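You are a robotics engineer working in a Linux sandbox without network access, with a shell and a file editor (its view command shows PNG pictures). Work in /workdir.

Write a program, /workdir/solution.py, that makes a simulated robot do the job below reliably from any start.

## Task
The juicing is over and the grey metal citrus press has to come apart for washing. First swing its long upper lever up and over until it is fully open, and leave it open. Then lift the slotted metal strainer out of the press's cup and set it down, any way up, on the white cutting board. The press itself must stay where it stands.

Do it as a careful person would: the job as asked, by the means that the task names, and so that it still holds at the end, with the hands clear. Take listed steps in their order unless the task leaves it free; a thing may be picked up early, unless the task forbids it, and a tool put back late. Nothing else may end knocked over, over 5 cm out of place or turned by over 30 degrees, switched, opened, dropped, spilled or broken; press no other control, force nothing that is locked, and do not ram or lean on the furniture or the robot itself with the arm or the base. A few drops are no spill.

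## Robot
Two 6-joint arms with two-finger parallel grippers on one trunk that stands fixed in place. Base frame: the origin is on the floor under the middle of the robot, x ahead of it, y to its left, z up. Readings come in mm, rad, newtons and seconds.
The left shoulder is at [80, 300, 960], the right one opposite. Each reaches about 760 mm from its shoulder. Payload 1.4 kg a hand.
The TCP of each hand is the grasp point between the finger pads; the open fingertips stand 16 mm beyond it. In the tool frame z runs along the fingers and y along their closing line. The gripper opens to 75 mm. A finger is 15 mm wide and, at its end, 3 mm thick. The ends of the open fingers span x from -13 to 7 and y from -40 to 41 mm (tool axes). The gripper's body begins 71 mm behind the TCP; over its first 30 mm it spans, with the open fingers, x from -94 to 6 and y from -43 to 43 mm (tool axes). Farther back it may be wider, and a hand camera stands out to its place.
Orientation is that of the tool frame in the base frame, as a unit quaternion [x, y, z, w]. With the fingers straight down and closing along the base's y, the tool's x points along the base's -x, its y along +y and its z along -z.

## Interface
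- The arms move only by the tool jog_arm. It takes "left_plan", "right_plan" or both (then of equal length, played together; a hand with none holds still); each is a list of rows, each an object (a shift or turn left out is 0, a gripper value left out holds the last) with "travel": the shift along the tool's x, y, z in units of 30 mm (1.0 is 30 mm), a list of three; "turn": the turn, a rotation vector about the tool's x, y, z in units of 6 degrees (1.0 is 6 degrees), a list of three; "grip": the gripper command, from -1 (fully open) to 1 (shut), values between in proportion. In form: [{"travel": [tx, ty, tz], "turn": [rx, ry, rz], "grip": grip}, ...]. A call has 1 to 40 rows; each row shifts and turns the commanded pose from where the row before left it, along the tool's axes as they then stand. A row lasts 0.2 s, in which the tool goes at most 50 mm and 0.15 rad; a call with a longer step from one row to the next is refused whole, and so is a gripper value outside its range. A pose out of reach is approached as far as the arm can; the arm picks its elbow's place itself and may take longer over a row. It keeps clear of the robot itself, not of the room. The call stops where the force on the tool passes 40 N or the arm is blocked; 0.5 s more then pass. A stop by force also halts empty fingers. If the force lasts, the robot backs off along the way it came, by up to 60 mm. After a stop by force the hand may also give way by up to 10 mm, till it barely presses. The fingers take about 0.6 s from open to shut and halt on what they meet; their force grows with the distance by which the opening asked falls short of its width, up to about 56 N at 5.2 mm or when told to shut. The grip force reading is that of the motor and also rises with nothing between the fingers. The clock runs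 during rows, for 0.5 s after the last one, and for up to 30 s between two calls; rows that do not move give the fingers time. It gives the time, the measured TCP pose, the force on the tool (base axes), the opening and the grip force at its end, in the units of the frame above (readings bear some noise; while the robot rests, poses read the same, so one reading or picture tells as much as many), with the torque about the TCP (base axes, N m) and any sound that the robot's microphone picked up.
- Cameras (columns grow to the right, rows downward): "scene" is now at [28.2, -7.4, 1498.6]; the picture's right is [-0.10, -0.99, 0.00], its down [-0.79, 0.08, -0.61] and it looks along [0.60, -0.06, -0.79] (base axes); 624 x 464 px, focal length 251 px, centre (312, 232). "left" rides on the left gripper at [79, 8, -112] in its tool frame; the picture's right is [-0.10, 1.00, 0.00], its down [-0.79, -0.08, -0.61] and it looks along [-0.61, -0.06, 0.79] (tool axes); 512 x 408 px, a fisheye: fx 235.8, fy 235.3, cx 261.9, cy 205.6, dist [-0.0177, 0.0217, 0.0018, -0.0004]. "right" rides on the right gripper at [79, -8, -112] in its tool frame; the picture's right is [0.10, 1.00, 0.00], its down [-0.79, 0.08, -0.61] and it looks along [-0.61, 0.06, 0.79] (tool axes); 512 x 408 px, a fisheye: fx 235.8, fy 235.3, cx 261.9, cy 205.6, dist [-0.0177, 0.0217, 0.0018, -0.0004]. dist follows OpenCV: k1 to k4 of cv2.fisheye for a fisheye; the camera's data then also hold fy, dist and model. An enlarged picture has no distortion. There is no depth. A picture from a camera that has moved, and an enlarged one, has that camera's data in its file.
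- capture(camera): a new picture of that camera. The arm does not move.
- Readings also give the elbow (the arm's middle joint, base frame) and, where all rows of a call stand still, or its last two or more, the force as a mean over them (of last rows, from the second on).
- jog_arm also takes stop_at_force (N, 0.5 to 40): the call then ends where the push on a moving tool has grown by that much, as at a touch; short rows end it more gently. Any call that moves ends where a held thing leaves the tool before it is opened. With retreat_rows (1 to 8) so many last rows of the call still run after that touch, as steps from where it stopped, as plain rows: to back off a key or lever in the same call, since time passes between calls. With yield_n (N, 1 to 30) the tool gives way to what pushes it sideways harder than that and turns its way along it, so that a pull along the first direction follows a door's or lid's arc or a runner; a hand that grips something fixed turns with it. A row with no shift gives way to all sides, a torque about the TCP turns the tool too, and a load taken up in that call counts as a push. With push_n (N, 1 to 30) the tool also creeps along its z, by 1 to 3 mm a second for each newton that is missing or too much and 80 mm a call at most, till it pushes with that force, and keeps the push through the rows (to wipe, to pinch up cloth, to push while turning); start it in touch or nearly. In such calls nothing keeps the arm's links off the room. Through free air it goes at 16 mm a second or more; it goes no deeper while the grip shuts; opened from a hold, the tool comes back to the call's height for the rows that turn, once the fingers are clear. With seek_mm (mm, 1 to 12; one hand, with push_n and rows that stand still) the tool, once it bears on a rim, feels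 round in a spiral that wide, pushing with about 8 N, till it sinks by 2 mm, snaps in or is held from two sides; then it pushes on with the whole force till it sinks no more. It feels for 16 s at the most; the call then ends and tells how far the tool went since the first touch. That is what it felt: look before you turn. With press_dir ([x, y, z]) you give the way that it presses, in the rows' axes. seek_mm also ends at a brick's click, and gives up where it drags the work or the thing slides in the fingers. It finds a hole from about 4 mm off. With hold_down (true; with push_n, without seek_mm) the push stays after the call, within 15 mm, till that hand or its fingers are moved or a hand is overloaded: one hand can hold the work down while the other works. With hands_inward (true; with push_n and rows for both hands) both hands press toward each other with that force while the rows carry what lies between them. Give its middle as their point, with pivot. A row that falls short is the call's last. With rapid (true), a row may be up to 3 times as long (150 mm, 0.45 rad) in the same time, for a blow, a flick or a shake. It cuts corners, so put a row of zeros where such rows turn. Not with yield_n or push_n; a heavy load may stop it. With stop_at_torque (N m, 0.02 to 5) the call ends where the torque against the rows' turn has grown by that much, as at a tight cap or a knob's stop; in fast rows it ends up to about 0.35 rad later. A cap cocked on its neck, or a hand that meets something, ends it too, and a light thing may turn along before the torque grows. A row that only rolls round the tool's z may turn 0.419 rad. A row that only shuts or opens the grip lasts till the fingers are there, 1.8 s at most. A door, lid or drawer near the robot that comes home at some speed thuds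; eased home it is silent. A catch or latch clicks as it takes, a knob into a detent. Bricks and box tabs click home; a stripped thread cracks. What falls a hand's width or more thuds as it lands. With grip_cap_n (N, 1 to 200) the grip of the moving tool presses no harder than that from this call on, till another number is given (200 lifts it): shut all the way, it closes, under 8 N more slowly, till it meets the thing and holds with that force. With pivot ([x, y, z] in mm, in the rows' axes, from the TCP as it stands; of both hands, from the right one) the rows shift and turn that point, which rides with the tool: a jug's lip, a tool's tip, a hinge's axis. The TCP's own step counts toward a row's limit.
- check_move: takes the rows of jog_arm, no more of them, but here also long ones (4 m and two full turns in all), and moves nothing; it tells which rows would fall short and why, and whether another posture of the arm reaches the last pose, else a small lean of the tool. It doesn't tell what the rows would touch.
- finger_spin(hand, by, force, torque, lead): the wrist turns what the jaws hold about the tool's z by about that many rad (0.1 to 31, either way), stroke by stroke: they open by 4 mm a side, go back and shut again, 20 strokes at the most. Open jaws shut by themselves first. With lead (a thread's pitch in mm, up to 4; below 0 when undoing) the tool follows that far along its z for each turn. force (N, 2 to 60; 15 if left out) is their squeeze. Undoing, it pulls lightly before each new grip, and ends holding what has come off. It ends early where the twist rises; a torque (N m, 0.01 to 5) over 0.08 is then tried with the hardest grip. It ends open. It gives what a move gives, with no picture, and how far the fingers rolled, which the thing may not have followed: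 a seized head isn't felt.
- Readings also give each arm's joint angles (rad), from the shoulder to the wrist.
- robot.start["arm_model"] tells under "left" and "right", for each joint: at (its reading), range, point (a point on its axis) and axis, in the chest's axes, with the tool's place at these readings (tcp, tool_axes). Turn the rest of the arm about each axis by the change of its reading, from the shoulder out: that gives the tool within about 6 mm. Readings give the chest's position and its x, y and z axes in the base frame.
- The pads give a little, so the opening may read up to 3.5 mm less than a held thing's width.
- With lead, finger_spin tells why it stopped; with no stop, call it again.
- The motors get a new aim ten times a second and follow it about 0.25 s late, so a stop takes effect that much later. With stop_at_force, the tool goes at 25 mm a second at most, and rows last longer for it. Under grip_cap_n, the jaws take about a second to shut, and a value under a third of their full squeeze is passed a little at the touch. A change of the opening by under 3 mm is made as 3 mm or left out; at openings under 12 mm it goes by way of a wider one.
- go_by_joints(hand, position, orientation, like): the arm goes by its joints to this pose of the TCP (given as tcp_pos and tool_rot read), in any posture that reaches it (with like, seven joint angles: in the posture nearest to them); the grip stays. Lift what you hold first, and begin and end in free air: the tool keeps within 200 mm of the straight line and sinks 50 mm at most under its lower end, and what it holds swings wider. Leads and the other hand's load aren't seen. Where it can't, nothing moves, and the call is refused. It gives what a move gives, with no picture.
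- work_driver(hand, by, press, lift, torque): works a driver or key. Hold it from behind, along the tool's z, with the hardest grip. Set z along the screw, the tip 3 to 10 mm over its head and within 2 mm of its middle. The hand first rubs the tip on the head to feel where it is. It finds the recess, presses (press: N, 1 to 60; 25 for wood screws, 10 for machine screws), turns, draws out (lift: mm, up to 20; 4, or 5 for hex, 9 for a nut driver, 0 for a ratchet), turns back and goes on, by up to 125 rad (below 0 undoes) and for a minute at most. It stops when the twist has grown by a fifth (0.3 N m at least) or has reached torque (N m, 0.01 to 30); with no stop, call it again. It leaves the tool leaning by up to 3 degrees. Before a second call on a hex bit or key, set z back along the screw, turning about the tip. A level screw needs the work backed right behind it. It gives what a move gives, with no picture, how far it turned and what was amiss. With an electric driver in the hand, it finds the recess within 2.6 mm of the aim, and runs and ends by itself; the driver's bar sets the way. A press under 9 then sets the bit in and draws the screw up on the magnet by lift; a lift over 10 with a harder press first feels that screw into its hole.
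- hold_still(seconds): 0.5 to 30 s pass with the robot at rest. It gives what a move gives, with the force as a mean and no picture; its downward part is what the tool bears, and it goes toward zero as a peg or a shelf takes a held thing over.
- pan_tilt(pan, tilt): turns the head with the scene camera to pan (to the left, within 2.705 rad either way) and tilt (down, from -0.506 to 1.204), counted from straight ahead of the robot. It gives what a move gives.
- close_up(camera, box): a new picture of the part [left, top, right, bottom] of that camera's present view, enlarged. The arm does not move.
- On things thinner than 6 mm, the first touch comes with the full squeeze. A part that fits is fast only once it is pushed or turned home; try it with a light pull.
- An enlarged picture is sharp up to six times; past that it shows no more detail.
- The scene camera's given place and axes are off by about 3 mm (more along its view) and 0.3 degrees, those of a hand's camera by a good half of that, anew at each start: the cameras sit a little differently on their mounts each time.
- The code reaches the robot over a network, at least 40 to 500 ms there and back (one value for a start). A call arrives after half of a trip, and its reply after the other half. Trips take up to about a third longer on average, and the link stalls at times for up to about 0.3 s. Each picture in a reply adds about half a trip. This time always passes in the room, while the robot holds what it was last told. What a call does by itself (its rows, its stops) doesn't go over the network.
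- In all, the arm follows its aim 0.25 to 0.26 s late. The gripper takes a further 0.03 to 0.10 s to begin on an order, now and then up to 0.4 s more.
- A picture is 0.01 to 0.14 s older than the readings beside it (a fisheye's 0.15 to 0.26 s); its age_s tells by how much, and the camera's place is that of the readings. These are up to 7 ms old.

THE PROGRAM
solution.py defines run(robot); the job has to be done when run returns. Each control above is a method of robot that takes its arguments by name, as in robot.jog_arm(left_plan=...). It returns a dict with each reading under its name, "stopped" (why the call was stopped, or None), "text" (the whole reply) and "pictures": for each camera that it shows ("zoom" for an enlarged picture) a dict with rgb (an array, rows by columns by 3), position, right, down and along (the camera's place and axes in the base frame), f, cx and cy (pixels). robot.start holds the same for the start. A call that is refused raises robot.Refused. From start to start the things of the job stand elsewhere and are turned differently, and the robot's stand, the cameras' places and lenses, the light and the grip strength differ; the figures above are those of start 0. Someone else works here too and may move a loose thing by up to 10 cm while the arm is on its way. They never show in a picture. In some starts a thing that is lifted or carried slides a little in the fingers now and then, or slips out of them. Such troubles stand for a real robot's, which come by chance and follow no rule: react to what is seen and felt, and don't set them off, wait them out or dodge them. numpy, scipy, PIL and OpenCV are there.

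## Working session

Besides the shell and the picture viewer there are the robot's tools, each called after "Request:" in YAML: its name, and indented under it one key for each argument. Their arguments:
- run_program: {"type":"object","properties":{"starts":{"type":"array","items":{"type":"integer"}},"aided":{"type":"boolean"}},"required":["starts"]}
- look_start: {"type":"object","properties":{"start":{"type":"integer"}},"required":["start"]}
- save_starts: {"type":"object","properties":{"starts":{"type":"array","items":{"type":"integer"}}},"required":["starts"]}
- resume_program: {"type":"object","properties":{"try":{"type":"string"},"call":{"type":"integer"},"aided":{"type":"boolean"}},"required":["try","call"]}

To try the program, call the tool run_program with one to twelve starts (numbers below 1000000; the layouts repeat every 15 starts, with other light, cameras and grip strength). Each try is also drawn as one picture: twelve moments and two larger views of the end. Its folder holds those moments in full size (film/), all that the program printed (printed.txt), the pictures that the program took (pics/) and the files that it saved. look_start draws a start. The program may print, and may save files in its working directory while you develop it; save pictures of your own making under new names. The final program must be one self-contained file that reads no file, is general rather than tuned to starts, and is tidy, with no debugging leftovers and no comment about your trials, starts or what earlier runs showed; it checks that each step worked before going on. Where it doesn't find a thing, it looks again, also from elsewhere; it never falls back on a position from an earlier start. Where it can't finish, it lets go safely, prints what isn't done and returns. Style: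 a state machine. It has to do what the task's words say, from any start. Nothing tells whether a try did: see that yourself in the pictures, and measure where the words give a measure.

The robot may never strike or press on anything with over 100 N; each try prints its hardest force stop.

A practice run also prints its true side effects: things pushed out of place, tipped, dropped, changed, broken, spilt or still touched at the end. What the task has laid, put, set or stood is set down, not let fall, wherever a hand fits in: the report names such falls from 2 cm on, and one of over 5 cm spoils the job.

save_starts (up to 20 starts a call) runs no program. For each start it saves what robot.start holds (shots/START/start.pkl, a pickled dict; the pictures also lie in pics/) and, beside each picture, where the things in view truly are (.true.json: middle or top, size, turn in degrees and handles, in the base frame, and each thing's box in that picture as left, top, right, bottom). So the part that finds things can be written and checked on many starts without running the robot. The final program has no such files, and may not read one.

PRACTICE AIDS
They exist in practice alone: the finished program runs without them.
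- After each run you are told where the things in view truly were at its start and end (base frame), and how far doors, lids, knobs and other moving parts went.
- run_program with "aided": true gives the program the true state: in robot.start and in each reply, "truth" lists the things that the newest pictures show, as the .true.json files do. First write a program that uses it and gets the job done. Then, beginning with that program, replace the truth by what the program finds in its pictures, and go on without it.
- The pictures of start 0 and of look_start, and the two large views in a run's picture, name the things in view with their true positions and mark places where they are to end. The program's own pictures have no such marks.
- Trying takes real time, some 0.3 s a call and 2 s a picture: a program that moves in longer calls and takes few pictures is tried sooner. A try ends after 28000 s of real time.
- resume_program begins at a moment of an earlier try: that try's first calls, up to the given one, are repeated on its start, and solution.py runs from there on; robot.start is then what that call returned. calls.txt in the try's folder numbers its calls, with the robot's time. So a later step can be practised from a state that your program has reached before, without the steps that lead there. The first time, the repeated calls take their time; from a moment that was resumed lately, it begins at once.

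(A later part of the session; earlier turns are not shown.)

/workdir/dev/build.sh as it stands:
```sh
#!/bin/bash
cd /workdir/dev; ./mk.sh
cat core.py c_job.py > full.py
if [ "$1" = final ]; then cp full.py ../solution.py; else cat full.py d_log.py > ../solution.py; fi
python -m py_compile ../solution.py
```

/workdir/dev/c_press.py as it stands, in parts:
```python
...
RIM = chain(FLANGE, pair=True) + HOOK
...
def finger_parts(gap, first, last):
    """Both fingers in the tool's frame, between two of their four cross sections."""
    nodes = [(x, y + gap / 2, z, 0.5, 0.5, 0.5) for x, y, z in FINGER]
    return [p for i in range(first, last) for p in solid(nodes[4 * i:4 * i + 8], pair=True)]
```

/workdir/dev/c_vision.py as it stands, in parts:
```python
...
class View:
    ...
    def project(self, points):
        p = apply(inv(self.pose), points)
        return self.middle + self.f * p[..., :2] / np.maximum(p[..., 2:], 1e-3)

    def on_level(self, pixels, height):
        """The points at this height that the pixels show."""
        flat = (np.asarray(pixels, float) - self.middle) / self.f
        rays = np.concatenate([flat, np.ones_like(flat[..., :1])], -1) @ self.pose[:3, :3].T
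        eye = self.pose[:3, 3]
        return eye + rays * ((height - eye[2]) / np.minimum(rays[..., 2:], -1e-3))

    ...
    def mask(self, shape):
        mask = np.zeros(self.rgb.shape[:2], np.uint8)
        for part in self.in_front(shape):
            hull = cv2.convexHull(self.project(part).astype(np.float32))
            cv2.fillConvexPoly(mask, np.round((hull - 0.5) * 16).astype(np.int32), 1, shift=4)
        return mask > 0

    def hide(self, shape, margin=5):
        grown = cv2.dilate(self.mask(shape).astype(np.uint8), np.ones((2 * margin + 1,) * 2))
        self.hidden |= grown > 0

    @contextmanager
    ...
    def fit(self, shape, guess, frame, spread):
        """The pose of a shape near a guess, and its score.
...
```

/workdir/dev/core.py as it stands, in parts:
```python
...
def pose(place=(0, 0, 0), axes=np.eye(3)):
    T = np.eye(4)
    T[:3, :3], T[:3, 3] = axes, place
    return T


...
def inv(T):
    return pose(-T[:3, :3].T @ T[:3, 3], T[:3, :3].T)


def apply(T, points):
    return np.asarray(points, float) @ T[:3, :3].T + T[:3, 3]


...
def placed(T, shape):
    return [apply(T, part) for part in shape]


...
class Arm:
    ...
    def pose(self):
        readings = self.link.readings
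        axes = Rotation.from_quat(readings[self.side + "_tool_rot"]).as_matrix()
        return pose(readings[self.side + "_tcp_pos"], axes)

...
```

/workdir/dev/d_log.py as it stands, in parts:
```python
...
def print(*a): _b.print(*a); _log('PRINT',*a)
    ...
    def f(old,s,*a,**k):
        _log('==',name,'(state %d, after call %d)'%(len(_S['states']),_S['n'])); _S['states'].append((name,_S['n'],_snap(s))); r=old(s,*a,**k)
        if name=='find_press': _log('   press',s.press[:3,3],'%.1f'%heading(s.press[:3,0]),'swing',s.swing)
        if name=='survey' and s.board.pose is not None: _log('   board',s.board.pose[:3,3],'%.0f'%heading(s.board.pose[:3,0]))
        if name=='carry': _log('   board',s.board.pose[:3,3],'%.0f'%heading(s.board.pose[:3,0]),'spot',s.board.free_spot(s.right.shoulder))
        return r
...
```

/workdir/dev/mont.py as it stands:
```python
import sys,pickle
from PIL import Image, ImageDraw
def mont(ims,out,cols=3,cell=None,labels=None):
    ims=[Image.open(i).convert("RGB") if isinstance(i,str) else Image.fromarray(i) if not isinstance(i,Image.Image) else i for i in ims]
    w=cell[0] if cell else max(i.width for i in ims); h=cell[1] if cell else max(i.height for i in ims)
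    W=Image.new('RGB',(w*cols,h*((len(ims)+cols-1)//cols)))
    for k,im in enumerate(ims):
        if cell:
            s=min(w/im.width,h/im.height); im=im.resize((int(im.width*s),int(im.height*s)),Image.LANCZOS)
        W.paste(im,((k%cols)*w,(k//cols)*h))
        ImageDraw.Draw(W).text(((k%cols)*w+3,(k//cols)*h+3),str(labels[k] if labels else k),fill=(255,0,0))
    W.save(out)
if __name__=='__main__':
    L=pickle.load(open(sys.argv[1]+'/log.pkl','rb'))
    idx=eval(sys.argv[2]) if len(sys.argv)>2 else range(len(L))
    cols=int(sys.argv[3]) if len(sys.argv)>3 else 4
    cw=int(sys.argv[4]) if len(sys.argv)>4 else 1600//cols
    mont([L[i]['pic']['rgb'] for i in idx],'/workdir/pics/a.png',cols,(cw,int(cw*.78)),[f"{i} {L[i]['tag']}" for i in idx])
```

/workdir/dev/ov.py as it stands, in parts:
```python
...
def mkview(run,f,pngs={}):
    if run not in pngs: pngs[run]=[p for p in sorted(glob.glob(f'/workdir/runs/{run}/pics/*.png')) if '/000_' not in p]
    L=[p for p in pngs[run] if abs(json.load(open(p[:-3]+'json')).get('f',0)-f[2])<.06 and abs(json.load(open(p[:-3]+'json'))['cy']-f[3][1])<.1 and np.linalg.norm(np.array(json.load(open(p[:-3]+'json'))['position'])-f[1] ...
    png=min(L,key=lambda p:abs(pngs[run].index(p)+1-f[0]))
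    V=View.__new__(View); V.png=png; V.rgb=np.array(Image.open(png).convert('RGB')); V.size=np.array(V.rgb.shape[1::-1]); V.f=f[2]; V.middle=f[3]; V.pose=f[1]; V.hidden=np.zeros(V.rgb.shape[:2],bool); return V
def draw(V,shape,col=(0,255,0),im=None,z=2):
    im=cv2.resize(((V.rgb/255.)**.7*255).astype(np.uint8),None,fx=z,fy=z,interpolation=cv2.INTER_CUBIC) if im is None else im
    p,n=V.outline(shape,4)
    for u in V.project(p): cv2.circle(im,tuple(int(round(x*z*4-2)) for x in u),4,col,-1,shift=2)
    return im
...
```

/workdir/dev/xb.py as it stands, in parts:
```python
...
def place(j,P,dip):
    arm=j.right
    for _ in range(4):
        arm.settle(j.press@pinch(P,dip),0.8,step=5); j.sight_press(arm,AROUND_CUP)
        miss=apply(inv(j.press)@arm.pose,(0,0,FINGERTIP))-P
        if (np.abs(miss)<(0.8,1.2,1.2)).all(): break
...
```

```bash
cd /workdir/dev; cat t_press.py t_rest.py mk.sh d_log.py ov.py ov2.py lg.sh resume.py; ls ../runs | tail -30
```

```text
CUP = [
    (6.1, 32.5, 10, 2.7, 4.9, 2.8), (27.9, 18.1, 18.5, 19.6, 17.4, 12.3),
    (30.5, 2.1, 25.7, 24.4, 20, 14.1), (33.5, 16.8, 48.1, 21.6, 22, 10), (36, 2, 48, 23, 20, 10),
    (36.5, 20.1, 78.2, 24.4, 25.2, 1.9), (40.4, 2.3, 79.4, 25.4, 25.1, 1.9),
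    (1, 38.6, 78.5, 2.2, 3.1, 3.4)]
CHEEK = [
    (0, 43.3, 92, 8.6, 1.9, 7.1), (22.9, 40.2, 79.2, 4.6, 0.8, 4.9),
    (2.4, 38.9, 53.6, 3.3, 2.7, 4.1)]
ROLLER = [
    (0, 38.2, 92, 6.7, 2, 6), (5.5, 35.8, 94.7, 5.1, 2, 5.6)]
LEG = [
    (9, 33.9, 2.6, 7, 5.8, 3), (8.9, 34, 15, 6.5, 4.7, 4.2)]
HANDLE = [
    (59.5, 2.5, 51.8, 4.5, 3.3, 20.7), (72.2, 2.5, 46.5, 4.6, 3, 12),
    (87.6, 2.3, 40.8, 5, 3.2, 6.8), (106.3, 3, 35.4, 6, 1.8, 4.1),
    (130.4, 4.8, 31.1, 5.2, 3.7, 4.8), (153.7, 5.8, 31.6, 5.8, 3.8, 4.9),
    (172, 4.2, 32.8, 4, 3.5, 3.6)]
ARCH = [
    (178.5, 2.9, 31.6, 5.7, 6.5, 6.7), (180.1, 14.7, 27.7, 5.4, 6.4, 4.4),
    (180.8, 24.8, 19.1, 5.1, 5.2, 4.7), (181, 33.3, 11, 5.8, 5, 5)]
TOE = [
    (182, 37.9, 6.5, 9, 9.7, 6.5)]
TAB = [
    (62.6, 5.8, 81.5, 1.2, 1.6, 2.3), (71.3, 4.1, 81, 1.9, 1, 0.7),
    (77.1, 4.7, 75.9, 0.7, 1.1, 0.6), (77.2, 3.1, 68.7, 1.2, 0.7, 1.6)]
LEVER = [
    (20.9, 4.2, 83, 10.7, 2.2, 10.8), (38.6, 4.6, 102.6, 8.8, 1.6, 10.5),
    (52, 4.7, 111.1, 10, 1, 10.5), (64.2, 5, 114.5, 11.3, 0.6, 9.7),
    (76.1, 4.6, 110.1, 8.8, 1.8, 9.4), (92.4, 5.1, 95, 7.6, 2.3, 7.7),
    (105.7, 5.4, 85.6, 7.3, 3, 5.9), (124.7, 6.2, 79.7, 5.8, 3.3, 5.1),
    (151.3, 7.8, 75.6, 5.8, 3.2, 4.6), (168, 7.4, 73.6, 5.2, 3, 4.4),
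    (182.5, 3.2, 72.5, 3.6, 4, 3.9)]
PLATE = [
    (-7.2, 34.7, 99.8, 2.5, 2.6, 3.3), (-4.6, 1.6, 123.5, 3.1, 29.9, 28)]
SHELL = [
    (10.3, 42.4, 89.3, 0.5, 0.5, 1.1), (19.1, 42.2, 89.7, 0.8, 0.5, 0.5),
    (11, 41.6, 84.6, 1.1, 0.6, 5.5), (36.7, 41.2, 80.4, 0.7, 0.6, 1.3),
    (14.5, 31.8, 26.3, 2.8, 0.5, 0.7), (33.5, 30, 46.3, 4, 2, 6),
    (24.6, 30.4, 29.7, 8.7, 2.5, 3.9), (50.1, 30.2, 81, 6.3, 6.1, 0.7),
    (43.6, 23.8, 49.3, 7.6, 4.8, 10.5), (32.5, 22.9, 32.5, 9.7, 10.3, 4.7),
    (56.6, 12.1, 80.4, 5.3, 4.4, 0.5), (48.7, 12, 52.2, 6.8, 7.6, 8.9),
    (38.2, 18, 38.3, 10.8, 13.5, 4.9), (58.8, 1.6, 80.8, 4.3, 2, 0.9),
    (44.5, 5, 47.1, 8.8, 2, 11.8), (15.8, 11.8, 24.7, 3.7, 5.1, 0.5)]
FLANGE = [
    (40.5, 41.5, 81.8, 1.5, 3.6, 1.3), (51.5, 37, 81.3, 4.6, 4.2, 1.3),
    (58.8, 25.4, 81.3, 3.9, 4.2, 1.3), (62.7, 14.1, 81.3, 2.7, 4.2, 1.3),
    (63.1, 0, 81.3, 4.1, 4.2, 1.3)]
PEG = [
    (16.8, 13.8, 12.9, 1.9, 2, 0.5), (17.1, 13.8, 23.2, 2.3, 2.4, 1)]
FINGER = [
    (-3.5, 0.6, 16), (6.2, 0.7, 15.9), (-4.5, 2.5, 15.5), (6.6, 2.5, 16.1), (-12.6, 0.6, 7.1),
    (7.4, 0.3, 7), (-12, 6, 5), (6.3, 7, -7.8), (-43.3, 0.8, -25), (7, 0.5, -25),
    (-24.9, 18.2, -25), (5, 14.7, -25), (-86, 0.5, -60), (7, 0.5, -60), (-60, 34, -60),
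    (5, 30, -60)]
#!/bin/bash
cd /workdir/dev
(printf 'from collections import Counter\nfrom contextlib import contextmanager\nfrom functools import cached_property\nfrom itertools import product\n\n'; cat c_geom.py t_press.py t_rest.py c_press.py c_vision.py c_find.py c_arm.py) > core.py


# ======== dev logging only ========
import time as _t, pickle as _pk, builtins as _b
np.set_printoptions(suppress=True,precision=1,linewidth=220)
_f=open('log.txt','w'); _S={'n':0,'pic':0,'fits':[],'states':[]}
def _log(*a): _b.print(*a,file=_f,flush=True)
def print(*a): _b.print(*a); _log('PRINT',*a)
def _wrap(cls,name,fn):
    old=getattr(cls,name)
    def w(s,*a,**k): return fn(old,s,*a,**k)
    w.__name__=name; setattr(cls,name,w)
def _call(old,s,control,**k):
    r=old(s,control,**k); _S['n']+=1; _S['link']=s
    if 'sound' in r['text'] or 'heard' in r['text']: _log('  SOUND',[l for l in r['text'].split('\n') if 'sound' in l or 'heard' in l])
    if r.get('pictures') and control in('capture','close_up'):
        _S['pic']+=1
        tr=[f"{t['name'][-8:]} {t.get('centre',t.get('top'))} "+(f"now {t['now']}" if 'now' in t else f"y{t.get('yaw')} t{t.get('tilt')}") for t in r.get('truth',[]) if t['name']=='citrus press' or 'strainer' in t['name']]
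        _log(f"#{_S['n']} pic{_S['pic']} {control} {k['camera']}",'; '.join(tr).replace('.0',''))
    return r
_wrap(Link,'call',_call)
def _jog(old,s,rows,**k):
    A=s.aim; t=old(s,rows,**k); M=s.pose; r=s.link.readings
    _log(f"#{_S['n']} {r['time']:.1f}s {s.side} {len(rows)}r",M[:3,3],'az %.0f dip %.0f'%(heading(M[:3,2]),-np.degrees(np.arcsin(M[2,2]))),'err',M[:3,3]-A[:3,3],'F',np.array(r[s.side+'_wrist_force']),'gap',s.gap,r[s.side+'_gripper_force'],t or '')
    return t
_wrap(Arm,'jog',_jog)
def _fit(old,s,shape,guess,frame,spread):
    T,sc=old(s,shape,guess,frame,spread); _S['fits'].append((_S['pic'],s.pose,s.f,s.middle,len(shape),guess,frame,spread,T,sc))
    _log('   fit n=%d sc %.2f'%(len(shape),sc),'d',apply(T,[60,0,70])-apply(guess,[60,0,70]),'rot',np.degrees(rotvec(T[:3,:3]@guess[:3,:3].T)))
    return T,sc
_wrap(View,'fit',_fit)
def _snap(j):
    import copy
    d={k:v for k,v in vars(j).items() if k not in('head','left','right','board','link','pending')}
    st=j.head.link.robot.start
    return copy.deepcopy(dict(job=d,board=vars(j.board),arms={a.side:dict(aim=a.aim,mount=a.mount,camera=a.camera) for a in(j.left,j.right)},
        start={'arm_model':st['arm_model'],'chest position':st['chest position'],'pictures':{s:{**st['pictures'][s],'rgb':np.zeros((2,2,3),np.uint8)} for s in('left','right')}},
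        readings={k:v for k,v in j.head.link.readings.items() if k not in('pictures','truth','text','arm_model')}))
def _state(name):
    def f(old,s,*a,**k):
        _log('==',name,'(state %d, after call %d)'%(len(_S['states']),_S['n'])); _S['states'].append((name,_S['n'],_snap(s))); r=old(s,*a,**k)
        if name=='find_press': _log('   press',s.press[:3,3],'%.1f'%heading(s.press[:3,0]),'swing',s.swing)
        if name=='survey' and s.board.pose is not None: _log('   board',s.board.pose[:3,3],'%.0f'%heading(s.board.pose[:3,0]))
        if name=='carry': _log('   board',s.board.pose[:3,3],'%.0f'%heading(s.board.pose[:3,0]),'spot',s.board.free_spot(s.right.shoulder))
        return r
    return f
for _n in [n for n in vars(Job) if n in('survey','find_press','fork_lever','swing_lever','grasp_hook','lift_out','carry','set_down','recover','find_strainer','pick_up','back_off','give_up','check_strainer')]: _wrap(Job,_n,_state(_n))
def _sp(old,s,arm,*a,**k):
    r=old(s,arm,*a,**k); _log('   tip',apply(inv(r)@arm.pose,[0,0,16])); return r
_wrap(Job,'sight_press',_sp)
def _spr(old,s,*a,**k):
    r=old(s,*a,**k); _log('   SIDE tip',apply(inv(r[0])@s.right.pose,[0,0,16])); return r
_wrap(Job,'sight_profile',_spr)
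def _sl(old,s,*a,**k):
    r=old(s,*a,**k); u=s.in_hand[:3,0]; _log('   in hand: tip',apply(inv(s.in_hand),[0,0,16]),'flat dip %.1f'%np.degrees(np.arctan2(-u[2],-u[0])),'side %.1f'%np.degrees(u[1])); return r
_wrap(Job,'sight_load',_sl)
_run=run
def run(robot):
    try: _run(robot)
    finally: _pk.dump(_S['fits'],open('fits.pkl','wb')); _pk.dump(_S['states'],open('states.pkl','wb'))
import pickle,sys,glob,json,numpy as np
from full import *
from PIL import Image
from mont import mont
def png_of(run,f):
    c=[]
    for j in glob.glob(f'/workdir/runs/{run}/pics/*.json'):
        d=json.load(open(j))
        if 'position' in d and 'dist' not in d: c.append((abs(d['f']-f[2])*10+abs(d['cx']-f[3][0])+abs(d['cy']-f[3][1])+np.linalg.norm(np.array(d['position'])-f[1][:3,3]),j,d['position']))
    return min(c)[1][:-4]+'png'
def mkview(run,f,pngs={}):
    if run not in pngs: pngs[run]=[p for p in sorted(glob.glob(f'/workdir/runs/{run}/pics/*.png')) if '/000_' not in p]
    L=[p for p in pngs[run] if abs(json.load(open(p[:-3]+'json')).get('f',0)-f[2])<.06 and abs(json.load(open(p[:-3]+'json'))['cy']-f[3][1])<.1 and np.linalg.norm(np.array(json.load(open(p[:-3]+'json'))['position'])-f[1][:3,3])<6]
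    png=min(L,key=lambda p:abs(pngs[run].index(p)+1-f[0]))
    V=View.__new__(View); V.png=png; V.rgb=np.array(Image.open(png).convert('RGB')); V.size=np.array(V.rgb.shape[1::-1]); V.f=f[2]; V.middle=f[3]; V.pose=f[1]; V.hidden=np.zeros(V.rgb.shape[:2],bool); return V
def draw(V,shape,col=(0,255,0),im=None,z=2):
    im=cv2.resize(((V.rgb/255.)**.7*255).astype(np.uint8),None,fx=z,fy=z,interpolation=cv2.INTER_CUBIC) if im is None else im
    p,n=V.outline(shape,4)
    for u in V.project(p): cv2.circle(im,tuple(int(round(x*z*4-2)) for x in u),4,col,-1,shift=2)
    return im
if __name__=='__main__':
    run=sys.argv[1]; F=pickle.load(open(f'../runs/{run}/fits.pkl','rb')); ims=[]
    for k in map(int,sys.argv[2:]):
        f=[f for f in F if f[0]==k][-1]; V=mkview(run,f); print(V.png); V.hide(placed(f[6],finger_parts(22,0,3)))
        im=draw(V,placed(f[8],press_shape(143)+HOOK)); V.hidden[:]=0; draw(V,placed(f[6],finger_parts(22,0,3)),(255,0,0),im); ims.append(im[::-1,::-1].copy())
    mont(ims,'/tmp/m.png',2,(800,800))
from ov import *
ims=[]
for run in sys.argv[1:]:
    F=pickle.load(open(f'../runs/{run}/fits.pkl','rb')); i=max(i for i,f in enumerate(F) if f[4]==4 and f[0]>5); a,b=F[i-1],F[i]
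    V=mkview(run,a); sh=placed(a[8],press_shape(143)+RIM); im=draw(V,sh); V.hide(sh,2); draw(V,placed(b[8],finger_parts(22,0,3)),(255,0,0),im); ims.append(im[::-1,::-1].copy())
mont(ims,'/tmp/m.png',2,(800,800))
#!/bin/bash
# lg.sh RUN [from-state]: compact log
sed -n "/== ${2:-survey}/,\$p" /workdir/runs/$1/log.txt | sed 's/   fit n=[0-9]* sc \([0-9.]*\).*/   s\1/; s/close_up //; s/ F \[[^]]*\]//; s/; us press/; P/; s/strainer \[/S [/; s/; the commanded pose.*//' | cut -c1-170 | tr '\n' '|' | sed 's/|   / /g; s/|#[0-9]* pic/ p/g' | tr '|' '\n' | sed 's/  */ /g; s/\[ /[/g'
"""resume.py RUN INDEX [extra.py]: builds a solution.py that goes on from a saved state"""
import sys,pickle,base64,zlib,subprocess
run,i=sys.argv[1],int(sys.argv[2])
name,call,snap=pickle.load(open(f'/workdir/runs/{run}/states.pkl','rb'))[i]
subprocess.run(['/workdir/dev/build.sh'])
extra=open(sys.argv[3]).read() if len(sys.argv)>3 else ''
code=f'''
import base64,zlib
_snapd=_pk.loads(zlib.decompress(base64.b64decode({base64.b64encode(zlib.compress(pickle.dumps(snap)))!r})))
class _R:
    def __init__(s,r): s.r=r; s.start={{**_snapd['readings'],**_snapd['start']}}
    def __getattr__(s,n): return getattr(s.r,n)
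def experiment(j): j.run(j.{name})
{extra}
def _run(robot):
    j=Job(_R(robot)); vars(j).update(_snapd['job']); vars(j.board).update(_snapd['board']); _S['n']={call}
    for a in (j.left,j.right): vars(a).update(_snapd['arms'][a.side])
    experiment(j)
'''
open('/workdir/solution.py','a').write(code); print('resume',run,'call',call,name)
002_start1
003_start1
004_start1
005_start1
006_start4
007_start1
008_start1
009_start15
009_start16
009_start17
009_start18
009_start19
009_start20
009_start21
009_start22
009_start23
009_start25
009_start26
009_start27
010_start3
011_start3
012_start3
012_start4
013_start3
014_start3
015_start18
015_start4
015_start7
016_start5
016_start7
```

```bash
cd /workdir/dev; export OMP_NUM_THREADS=1; ./lg.sh 016_start5 grasp_hook | head -40; echo; ./lg.sh 016_start7 grasp_hook | head -30; python ov2.py 016_start5 016_start7
```

```text
== grasp_hook (state 6, after call 25)
#26 46.7s left 3r [301.3 378.7 1072.8] az 14 dip 62 err [1.3 -1.3 -2.2] gap 74.7 0.0 
#27 49.9s left 13r [532.6 80.8 1046.7] az -26 dip 29 err [-3.9 3.5 -0.5] gap 74.7 0.0 p10 left S [629, 73, 962] y64 t0; P [610, 31, 960] y64 t0 s0.70 tip [73.5 -75.7 119. ]
#29 52.1s right 3r [249.3 -488.4 1058.6] az -45 dip 71 err [-0.7 1.6 -1.4] gap 22.3 0.1 
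#30 57.0s right 21r [573.6 -38.2 1064.1] az 63 dip 15 err [-0.9 -2.9 2.3] gap 22.3 0.1 p11 right S [629, 73, 962] y64 t0; P [610, 31, 960] y64 t0 s0.59 tip [157.8 -3.3 153. ]
#32 60.8s right 13r [596.8 2.3 1002.4] az 63 dip 22 err [-1.5 -1.3 2.8] gap 22.3 0.1 p12 right S [629, 73, 962] y64 t0; P [610, 31, 960] y64 t0 s0.53 tip [112.8 1.1 89.4]
#34 63.6s right 8r [607.4 22.9 993.2] az 63 dip 22 err [-0.4 -1.7 3.5] gap 22.3 0.1 p13 right S [629, 73, 962] y64 t0; P [610, 31, 960] y64 t0 s0.53 tip [89.4 2.4 79.4] p14 left S [629, 73, 962] y64 t0; P [610, 31, 960] y64 t0 s0.69 s0.78 SIDE tip [93.2 2.4 85.8]
#37 66.7s right 7r [612.4 37.7 981.5] az 63 dip 21 err [-0.3 -1.7 2.9] gap 22.3 0.1 p15 right S [629, 73, 962] y64 t0; P [610, 31, 960] y64 t0 s0.63 tip [76.7 0.3 69.3] p16 left S [629, 73, 962] y64 t0; P [610, 31, 960] y64 t0 s0.67 s0.94 SIDE tip [75.8 0.3 68.1]
#40 70.0s right 8r [614.8 41.4 987.8] az 63 dip 21 err [0.3 -2.2 5.2] gap 22.3 0.0 p17 right S [629, 73, 962] y64 t0; P [610, 31, 960] y64 t0 s0.58 tip [71.6 1. 73.4] p18 left S [629, 73, 962] y64 t0; P [610, 31, 960] y64 t0 s0.69 s0.71 SIDE tip [78.8 1. 74.9]
#43 73.3s right 8r [617.3 47.7 982.9] az 63 dip 24 err [0.1 -3.1 2.9] gap 22.3 0.0 p19 right S [629, 73, 962] y64 t0; P [610, 31, 960] y64 t0 s0.56 tip [66.3 0.2 66.5] p20 left S [629, 73, 962] y64 t0; P [610, 31, 960] y64 t0 s0.69 s0.81 SIDE tip [64.5 0.2 68.3]
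#46 76.7s right 9r [612.8 43.3 988.5] az 64 dip 23 err [-1.3 -1.5 4.7] gap 22.3 0.0 p21 right S [629, 73, 962] y64 t0; P [610, 31, 960] y64 t0 s0.58 tip [71. -1. 75.4] p22 left S [629, 73, 962] y64 t0; P [610, 31, 960] y64 t0 s0.70 s0.88 SIDE tip [73.5 -1. 80.2]
#49 79.8s right 7r [614.9 44.1 978.9] az 62 dip 22 err [-0.7 -2.2 3.6] gap 22.3 0.0 p23 right S [629, 73, 962] y64 t0; P [610, 31, 960] y64 t0 s0.68 tip [69.3 1.4 65.6] p24 left S [629, 73, 962] y64 t0; P [610, 31, 960] y64 t0 s0.69 s0.94 SIDE tip [69.4 1.4 64.8]
#52 83.3s right 9r [613. 43. 987.8] az 62 dip 22 err [-0.4 -2.5 5.2] gap 22.3 0.1 p25 right S [629, 73, 962] y64 t0; P [610, 31, 960] y64 t0 s0.59 tip [71.3 0.4 75.7] p26 left S [629, 73, 962] y64 t0; P [610, 31, 960] y64 t0 s0.70 s0.90 SIDE tip [74.4 0.4 79.9]
#55 86.6s right 3r [614.1 43.3 986. ] az 61 dip 22 err [0.7 -2.2 3.4] gap 10.7 13.9 
#56 87.9s right 3r [613.7 43. 986. ] az 61 dip 23 err [0.3 -2.5 3.4] gap 9.0 49.9 
== lift_out (state 7, after call 56)
#57 90.1s right 8r [611.9 42.2 1014.4] az 61 dip 23 err [0.5 -2.5 -13.8] gap 8.9 49.5 p27 left S [628, 74, 989] y63 t4; P [610, 32, 960] y63 t0
#59 93.6s right 13r [592.3 10. 1076.6] az 62 dip 23 err [1.1 1.6 -14.3] gap 8.9 50.1 p28 right S [606, 46, 1051] y63 t4; P [610, 32, 960] y63 t0 s0.65 s0.66 s0.67 s0.66 s0.67 s0.29 s0.27 in hand: tip [74.1 0.8 73.8] flat dip 109.2 side 0.9
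#61 98.7s left 14r [302.8 380.1 1075.8] az 15 dip 62 err [2.8 0.1 0.8] gap 74.7 0.1 
== carry (state 8, after call 61)
#62 103.3s right 19r [460.7 -377.2 1099.7] az -11 dip 64 err [2. 0.8 -5.7] gap 8.9 49.7 p29 capture scene S [476, -376, 1054] y-7 t45 p30 right S [476, -376, 1054] y-7 t45 s0.76 s0.75 s0.75 s0.75 s0.74 s0.72 s0.26 in hand: tip [72.8 0.5 73.4] flat dip 110.6 side 0.7 board [572. -324. 921.] 78 spot [512.4 -388. 921. ]
== set_down (state 9, after call 64)
#65 108.2s right 8r [475.4 -380.1 1043.5] az -11 dip 73 err [-1.2 0.6 2.2] gap 8.9 49.9 
#66 109.8s right 4r [478.3 -380.5 1030.1] az -11 dip 74 err [-1.2 1.2 2.2] gap 8.9 50.3 
#67 111.7s right 6r [485.9 -382.1 1016. ] az -11 dip 73 err [4.9 0.4 5.2] gap 8.7 50.2 
#68 113.1s right 3r [485.2 -382.2 1015.5] az -11 dip 73 err [4.2 0.3 4.7] gap 39.7 0.1 
#69 115.3s right 7r [472.3 -379.4 1064.7] az -11 dip 69 err [2.2 0.1 -4.9] gap 39.7 0.0 
#70 117.8s right 9r [250.3 -489.8 1059.6] az -46 dip 70 err [0.3 0.2 -0.4] gap 39.7 0.0 
== survey (state 10, after call 70)
== find_press (state 11, after call 70) p31 capture scene S [510, -383, 955] y170 t90 p32 scene S [510, -383, 955] y170 t90 s0.38 s0.39 s0.71 s0.73 press [647.8 112.1 910. ] -116.8 swing 143 board [568. -324. 921.] 78

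== grasp_hook (state 6, after call 24)
#25 48.8s left 3r [300. 377.6 1073.7] az 14 dip 62 err [0. -2.4 -1.3] gap 74.9 0.0 
#26 52.0s left 12r [440.7 78.1 1050.2] az -27 dip 28 err [0. 1.2 3. ] gap 74.9 0.0 p10 left S [528, 73, 962] y63 t0; P [509, 31, 960] y63 t0 s0.71 tip [79.7 -70.6 136.8]
#28 54.5s right 3r [250.6 -487.3 1056.9] az -45 dip 70 err [0.6 2.7 -3.1] gap 22.4 0.0 
#29 59.5s right 21r [477.2 -35.2 1067.6] az 62 dip 15 err [0.5 1.2 5.8] gap 22.4 0.0 p11 right S [528, 73, 962] y63 t0; P [509, 31, 960] y63 t0 s0.54 tip [145.3 9.1 144. ]
#31 63.4s right 12r [482.4 -3.1 1009.4] az 65 dip 20 err [-1.5 -2. 0. ] gap 22.4 0.0 p12 right S [528, 73, 962] y63 t0; P [509, 31, 960] y63 t0 s0.52 tip [115.7 -1.7 85.1]
#33 66.5s right 8r [494.8 19.8 1008. ] az 64 dip 18 err [-1.9 -1.8 2.8] gap 22.4 0.0 p13 right S [528, 73, 962] y63 t0; P [509, 31, 960] y63 t0 s0.53 tip [93.8 -1.1 83. ] p14 left S [528, 73, 962] y63 t0; P [509, 31, 960] y63 t0 s0.68 s0.65 SIDE tip [90. -1.1 82.6]
#36 70.1s right 7r [502.2 30.4 1002.2] az 65 dip 19 err [-1. -2.1 4.1] gap 22.4 0.1 p15 right S [528, 73, 962] y63 t0; P [509, 31, 960] y63 t0 s0.54 tip [80. 0.6 74.4] p16 left S [528, 73, 962] y63 t0; P [509, 31, 960] y63 t0 s0.68 s0.69 SIDE tip [77.3 0.6 77.6]
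#39 73.7s right 7r [503.8 36.1 995.4] az 65 dip 22 err [-1.5 -2.3 2.2] gap 22.4 0.2 p17 right S [528, 73, 962] y63 t0; P [509, 31, 960] y63 t0 s0.49 tip [73.8 -0.5 69.3] p18 left S [528, 73, 962] y63 t0; P [509, 31, 960] y63 t0 s0.68 s0.95 SIDE tip [73.5 -0.5 70.3]
#42 77.5s right 8r [505. 37.2 997.1] az 64 dip 18 err [-1.5 -2.6 3. ] gap 22.4 0.1 p19 right S [528, 73, 962] y63 t0; P [509, 31, 960] y63 t0 s0.59 tip [71.7 1.4 73.7] p20 left S [528, 73, 962] y63 t0; P [509, 31, 960] y63 t0 s0.68 s0.95 SIDE tip [70.9 1.4 72.8]
#45 81.0s right 3r [504.8 37.5 997. ] az 64 dip 18 err [-1.7 -2.3 2.9] gap 10.2 14.8 
#46 82.4s right 3r [504.8 37.5 997. ] az 64 dip 18 err [-1.7 -2.3 2.9] gap 9.2 53.9 
== lift_out (state 7, after call 46)
#47 85.0s right 9r [501.6 33.8 1029. ] az 64 dip 21 err [-1.1 0.1 -16.4] gap 9.2 52.8 p21 left S [525, 71, 993] y63 t2; P [506, 30, 960] y63 t0
#49 88.8s right 13r [486. -2.3 1099.1] az 64 dip 20 err [2.3 3.8 -7.2] gap 9.2 52.6 p22 right S [509, 37, 1064] y63 t2; P [506, 30, 960] y63 t0 s0.65 s0.65 s0.65 s0.65 s0.61 s0.42 s0.29 in hand: tip [70.7 0.5 73.1] flat dip 113.2 side 1.1
#51 93.8s left 12r [299.8 380.2 1070.9] az 15 dip 62 err [-0.2 0.2 -4.1] gap 74.9 0.0 
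== carry (state 8, after call 51)
#52 98.1s right 17r [396.6 -357.4 1098.3] az -9 dip 68 err [-1.5 0.3 -4.9] gap 9.2 53.2 p23 capture scene S [406, -356, 1048] y-10 t50 p24 right S [406, -356, 1048] y-10 t50 s0.73 s0.73 s0.72 s0.73 s0.72 s0.33 s0.25 in hand: tip [72.4 0.6 73.5] flat dip 112.7 side 1.3 board [492. -340. 921.] 86 spot [445. -366.8 921. ]
== set_down (state 9, after call 54)
#55 103.2s right 7r [414.9 -359.3 1042.8] az -9 dip 79 err [-1.7 1.6 2.3] gap 8.9 52.9 
#56 104.9s right 4r [418.5 -361.4 1028.6] az -11 dip 81 err [-3.1 1.7 2. ] gap 8.9 53.4 
#57 106.9s right 6r [425.5 -362.5 1015.7] az -10 dip 82 err [-0.7 1.2 6.4] gap 8.9 52.6 
#58 108.5s right 3r [425.1 -362.4 1015. ] az -10 dip 82 err [-1.1 1.3 5.7] gap 39.9 0.1 
#59 110.8s right 7r [408.9 -359.1 1068.7] az -10 dip 73 err [2.1 0.1 -0.9] gap 39.9 0.1 
#60 113.2s right 8r [251.1 -488.2 1059.2] az -45 dip 70 err [1.1 1.8 -0.8] gap 39.9 0.0 
== survey (state 10, after call 60)
== find_press (state 11, after call 60) p25 capture scene S [439, -367, 955] y171 t90 p26 scene S [439, -367, 955] y171 t90 s0.41 s0.41 s0.71 s0.73 press [550.2 107.7 910. ] -117.7 swing 143 board [492. -340. 921.] 86
```

View /tmp/m.png

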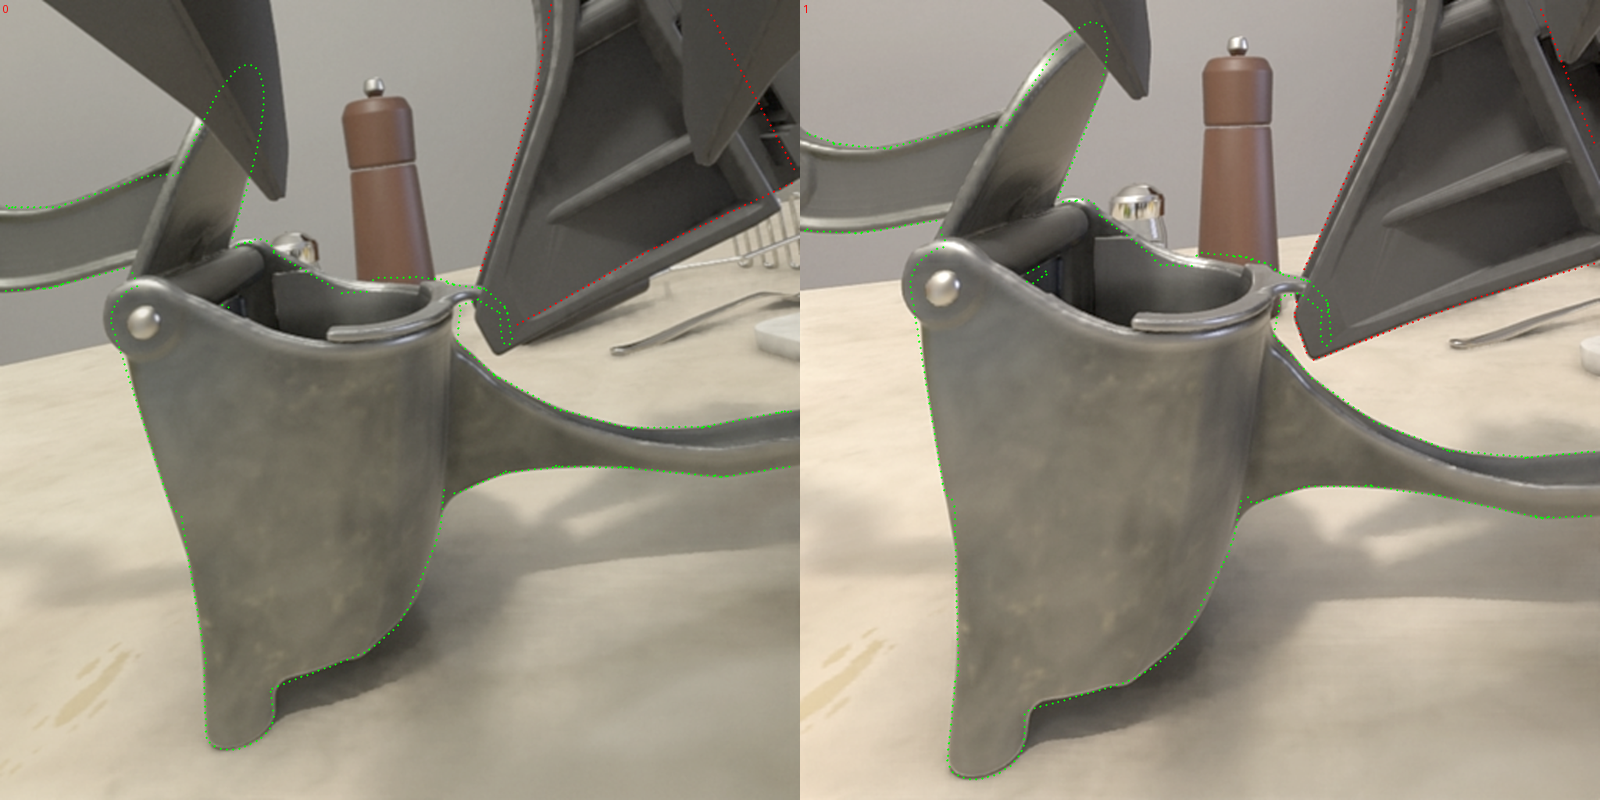

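```bash
cd /workdir/dev; export OMP_NUM_THREADS=1; cat > t3.py <<'E'
from ov import *
ims=[]
for run in sys.argv[2:]:
    F=pickle.load(open(f'../runs/{run}/fits.pkl','rb'))
    for i,b in enumerate(F):
        if not(b[4]==4 and b[0]>5): continue
        a=F[i-1]; V=mkview(run,a)
        S=pickle.load(open(f'../runs/{run}/states.pkl','rb'))
        sn=[s for s in S if s[0]=='grasp_hook'][0][2]['arms']['left']
        lp=V.pose@inv(sn['mount'])@inv(sn['camera']); V.hide(placed(lp,finger_parts(74.8,0,3)))
        V.__dict__['tone']=V.tone*float(sys.argv[1])
        V.hide(placed(b[5],finger_parts(22.3,2,3)),2)
        H,sc=V.fit(finger_parts(22.3,0,2),b[5],b[6],b[7])
        t=lambda H:apply(inv(a[8])@H,[0,0,16]).round(1)
        print(run,a[0],'guess',t(b[5]),'old',t(b[8]),'%.2f'%b[9],'new',t(H),'%.2f'%sc)
        im=draw(V,placed(H,finger_parts(22.3,0,2)),(255,0,0)); V.hidden[:]=0; draw(V,placed(a[8],RIM),im=im)
        c=(V.project(apply(a[8],[90,0,90]))*2).astype(int); im=cv2.copyMakeBorder(im,300,300,300,300,0)[c[1]+100:c[1]+500,c[0]+100:c[0]+500]
        ims.append(im[::-1,::-1].copy())
mont(ims,'/tmp/m.png',4,(400,400))
E
python t3.py 0.25 016_start5 016_start7
```

```text
016_start5 14 guess [89.3  2.4 79.4] old [93.2  2.4 85.8] 0.78 new [89.   2.4 76.6] 0.54
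016_start5 16 guess [76.7  0.3 69.3] old [75.8  0.3 68.1] 0.94 new [75.8  0.3 68.1] 0.91
016_start5 18 guess [71.7  0.9 73.4] old [78.8  0.9 74.9] 0.71 new [69.6  0.9 71.6] 0.47
016_start5 20 guess [66.4  0.2 66.5] old [64.5  0.2 68.3] 0.81 new [64.8  0.2 68.5] 0.69
016_start5 22 guess [71.1 -1.  75.5] old [73.5 -1.  80.2] 0.88 new [69.  -1.1 69.9] 0.51
016_start5 24 guess [69.3  1.4 65.6] old [69.4  1.4 64.8] 0.94 new [69.4  1.4 64.8] 0.81
016_start5 26 guess [71.3  0.4 75.7] old [74.4  0.4 79.9] 0.90 new [70.6  0.4 71. ] 0.50
016_start7 14 guess [93.8 -1.1 83.1] old [90.  -1.1 82.6] 0.65 new [90.8 -1.1 82.9] 0.45
016_start7 16 guess [80.1  0.5 74.5] old [77.3  0.5 77.6] 0.69 new [77.9  0.5 77.9] 0.51
016_start7 18 guess [73.9 -0.6 69.3] old [73.5 -0.6 70.3] 0.95 new [73.5 -0.6 70.2] 0.88
016_start7 20 guess [71.7  1.3 73.8] old [70.9  1.3 72.8] 0.95 new [70.9  1.3 72.8] 0.90
```

View /tmp/m.png

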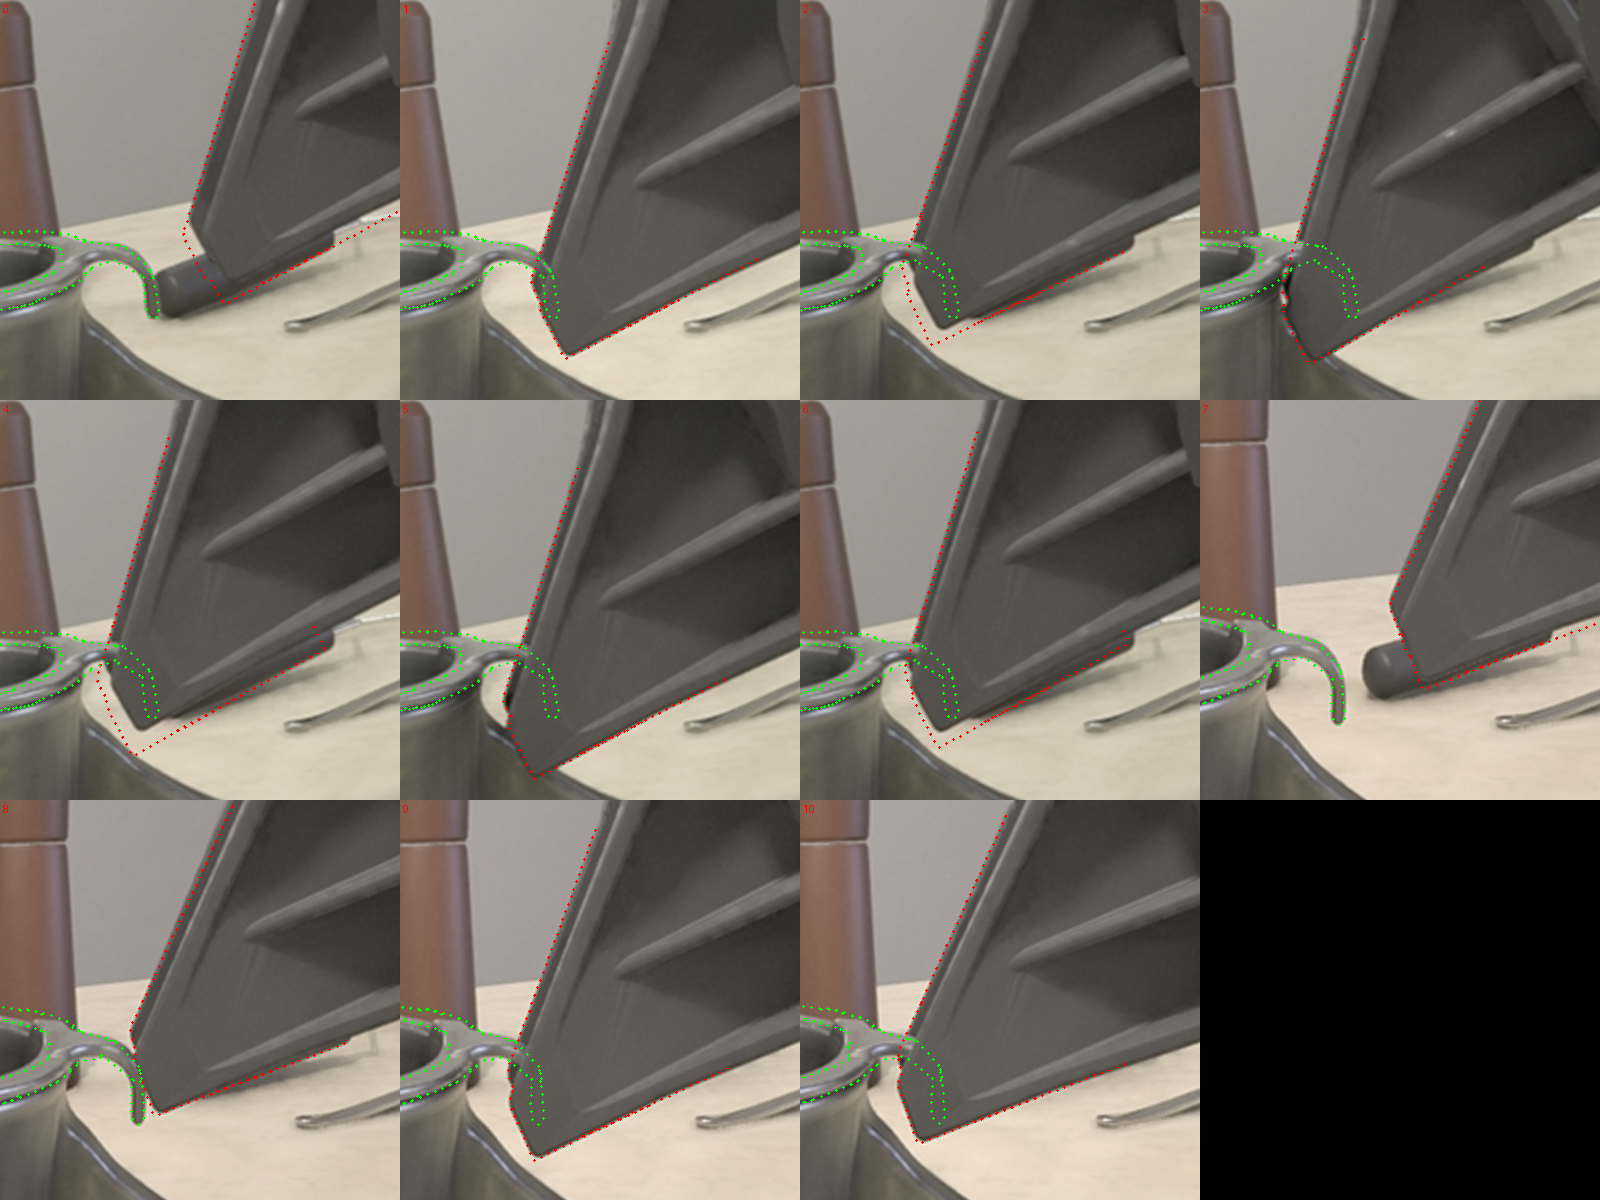

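```bash
cd /workdir/dev; export OMP_NUM_THREADS=1; python - <<'E'
s=open('c_vision.py').read()
s=s.replace('''    def on_level(self, pixels, height):
        """The points at this height that the pixels show."""
        flat = (np.asarray(pixels, float) - self.middle) / self.f
        rays = np.concatenate([flat, np.ones_like(flat[..., :1])], -1) @ self.pose[:3, :3].T
        eye = self.pose[:3, 3]
''','''    def rays(self, pixels):
        flat = (np.asarray(pixels, float) - self.middle) / self.f
        return np.concatenate([flat, np.ones_like(flat[..., :1])], -1) @ self.pose[:3, :3].T

    def on_level(self, pixels, height):
        """The points at this height that the pixels show."""
        eye, rays = self.pose[:3, 3], self.rays(pixels)
''')
s=s.replace('''    def hide(self, shape, margin=5):
        grown = cv2.dilate(self.mask(shape).astype(np.uint8), np.ones((2 * margin + 1,) * 2))
        self.hidden |= grown > 0
''','''    def ignore(self, region, margin):
        self.hidden |= cv2.dilate(region.astype(np.uint8), np.ones((2 * margin + 1,) * 2)) > 0

    def hide(self, shape, margin=5):
        self.ignore(self.mask(shape), margin)

    def against(self, background):
        """Keeps only strong edges before what is light in an earlier picture from the same place."""
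        rays = self.rays(np.indices(self.size).T)
        pixels = background.project(background.pose[:3, 3] + rays).astype(np.float32)
        self.ignore(cv2.remap(background.tone, pixels, None, cv2.INTER_NEAREST, borderValue=1) < 0.72, 1)
        self.tone = self.tone / 3
''')
open('c_vision.py','w').write(s)
s=open('t3.py').read()
s=s.replace("V.__dict__['tone']=V.tone*float(sys.argv[1])","V.against(mkview(run,[f for f in F if f[0]==10][0]))")
s=s.replace("im=draw(V,placed(H,finger_parts(22.3,0,2)),(255,0,0));","im=draw(V,placed(H,finger_parts(22.3,0,2)),(255,0,0)); im[cv2.resize(V.hidden.astype(np.uint8),None,fx=2,fy=2)>0,2]=160;")
open('t3.py','w').write(s)
E
./build.sh; python t3.py 0.25 016_start5 016_start7
```

```text
016_start5 14 guess [89.3  2.4 79.4] old [93.2  2.4 85.8] 0.78 new [90.5  2.4 79.7] 0.91
016_start5 16 guess [76.7  0.3 69.3] old [75.8  0.3 68.1] 0.94 new [75.8  0.3 68.1] 0.93
016_start5 18 guess [71.7  0.9 73.4] old [78.8  0.9 74.9] 0.71 new [71.   0.9 74. ] 0.90
016_start5 20 guess [66.4  0.2 66.5] old [64.5  0.2 68.3] 0.81 new [64.8  0.2 68.5] 0.88
016_start5 22 guess [71.1 -1.  75.5] old [73.5 -1.  80.2] 0.88 new [70.6 -1.  73.9] 0.89
016_start5 24 guess [69.3  1.4 65.6] old [69.4  1.4 64.8] 0.94 new [69.4  1.4 64.8] 0.93
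016_start5 26 guess [71.3  0.4 75.7] old [74.4  0.4 79.9] 0.90 new [71.5  0.4 73.8] 0.74
016_start7 14 guess [93.8 -1.1 83.1] old [90.  -1.1 82.6] 0.65 new [90.5 -1.1 83.9] 0.90
016_start7 16 guess [80.1  0.5 74.5] old [77.3  0.5 77.6] 0.69 new [77.8  0.5 77.9] 0.68
016_start7 18 guess [73.9 -0.6 69.3] old [73.5 -0.6 70.3] 0.95 new [73.5 -0.6 70.3] 0.90
016_start7 20 guess [71.7  1.3 73.8] old [70.9  1.3 72.8] 0.95 new [70.9  1.3 72.8] 0.92
```

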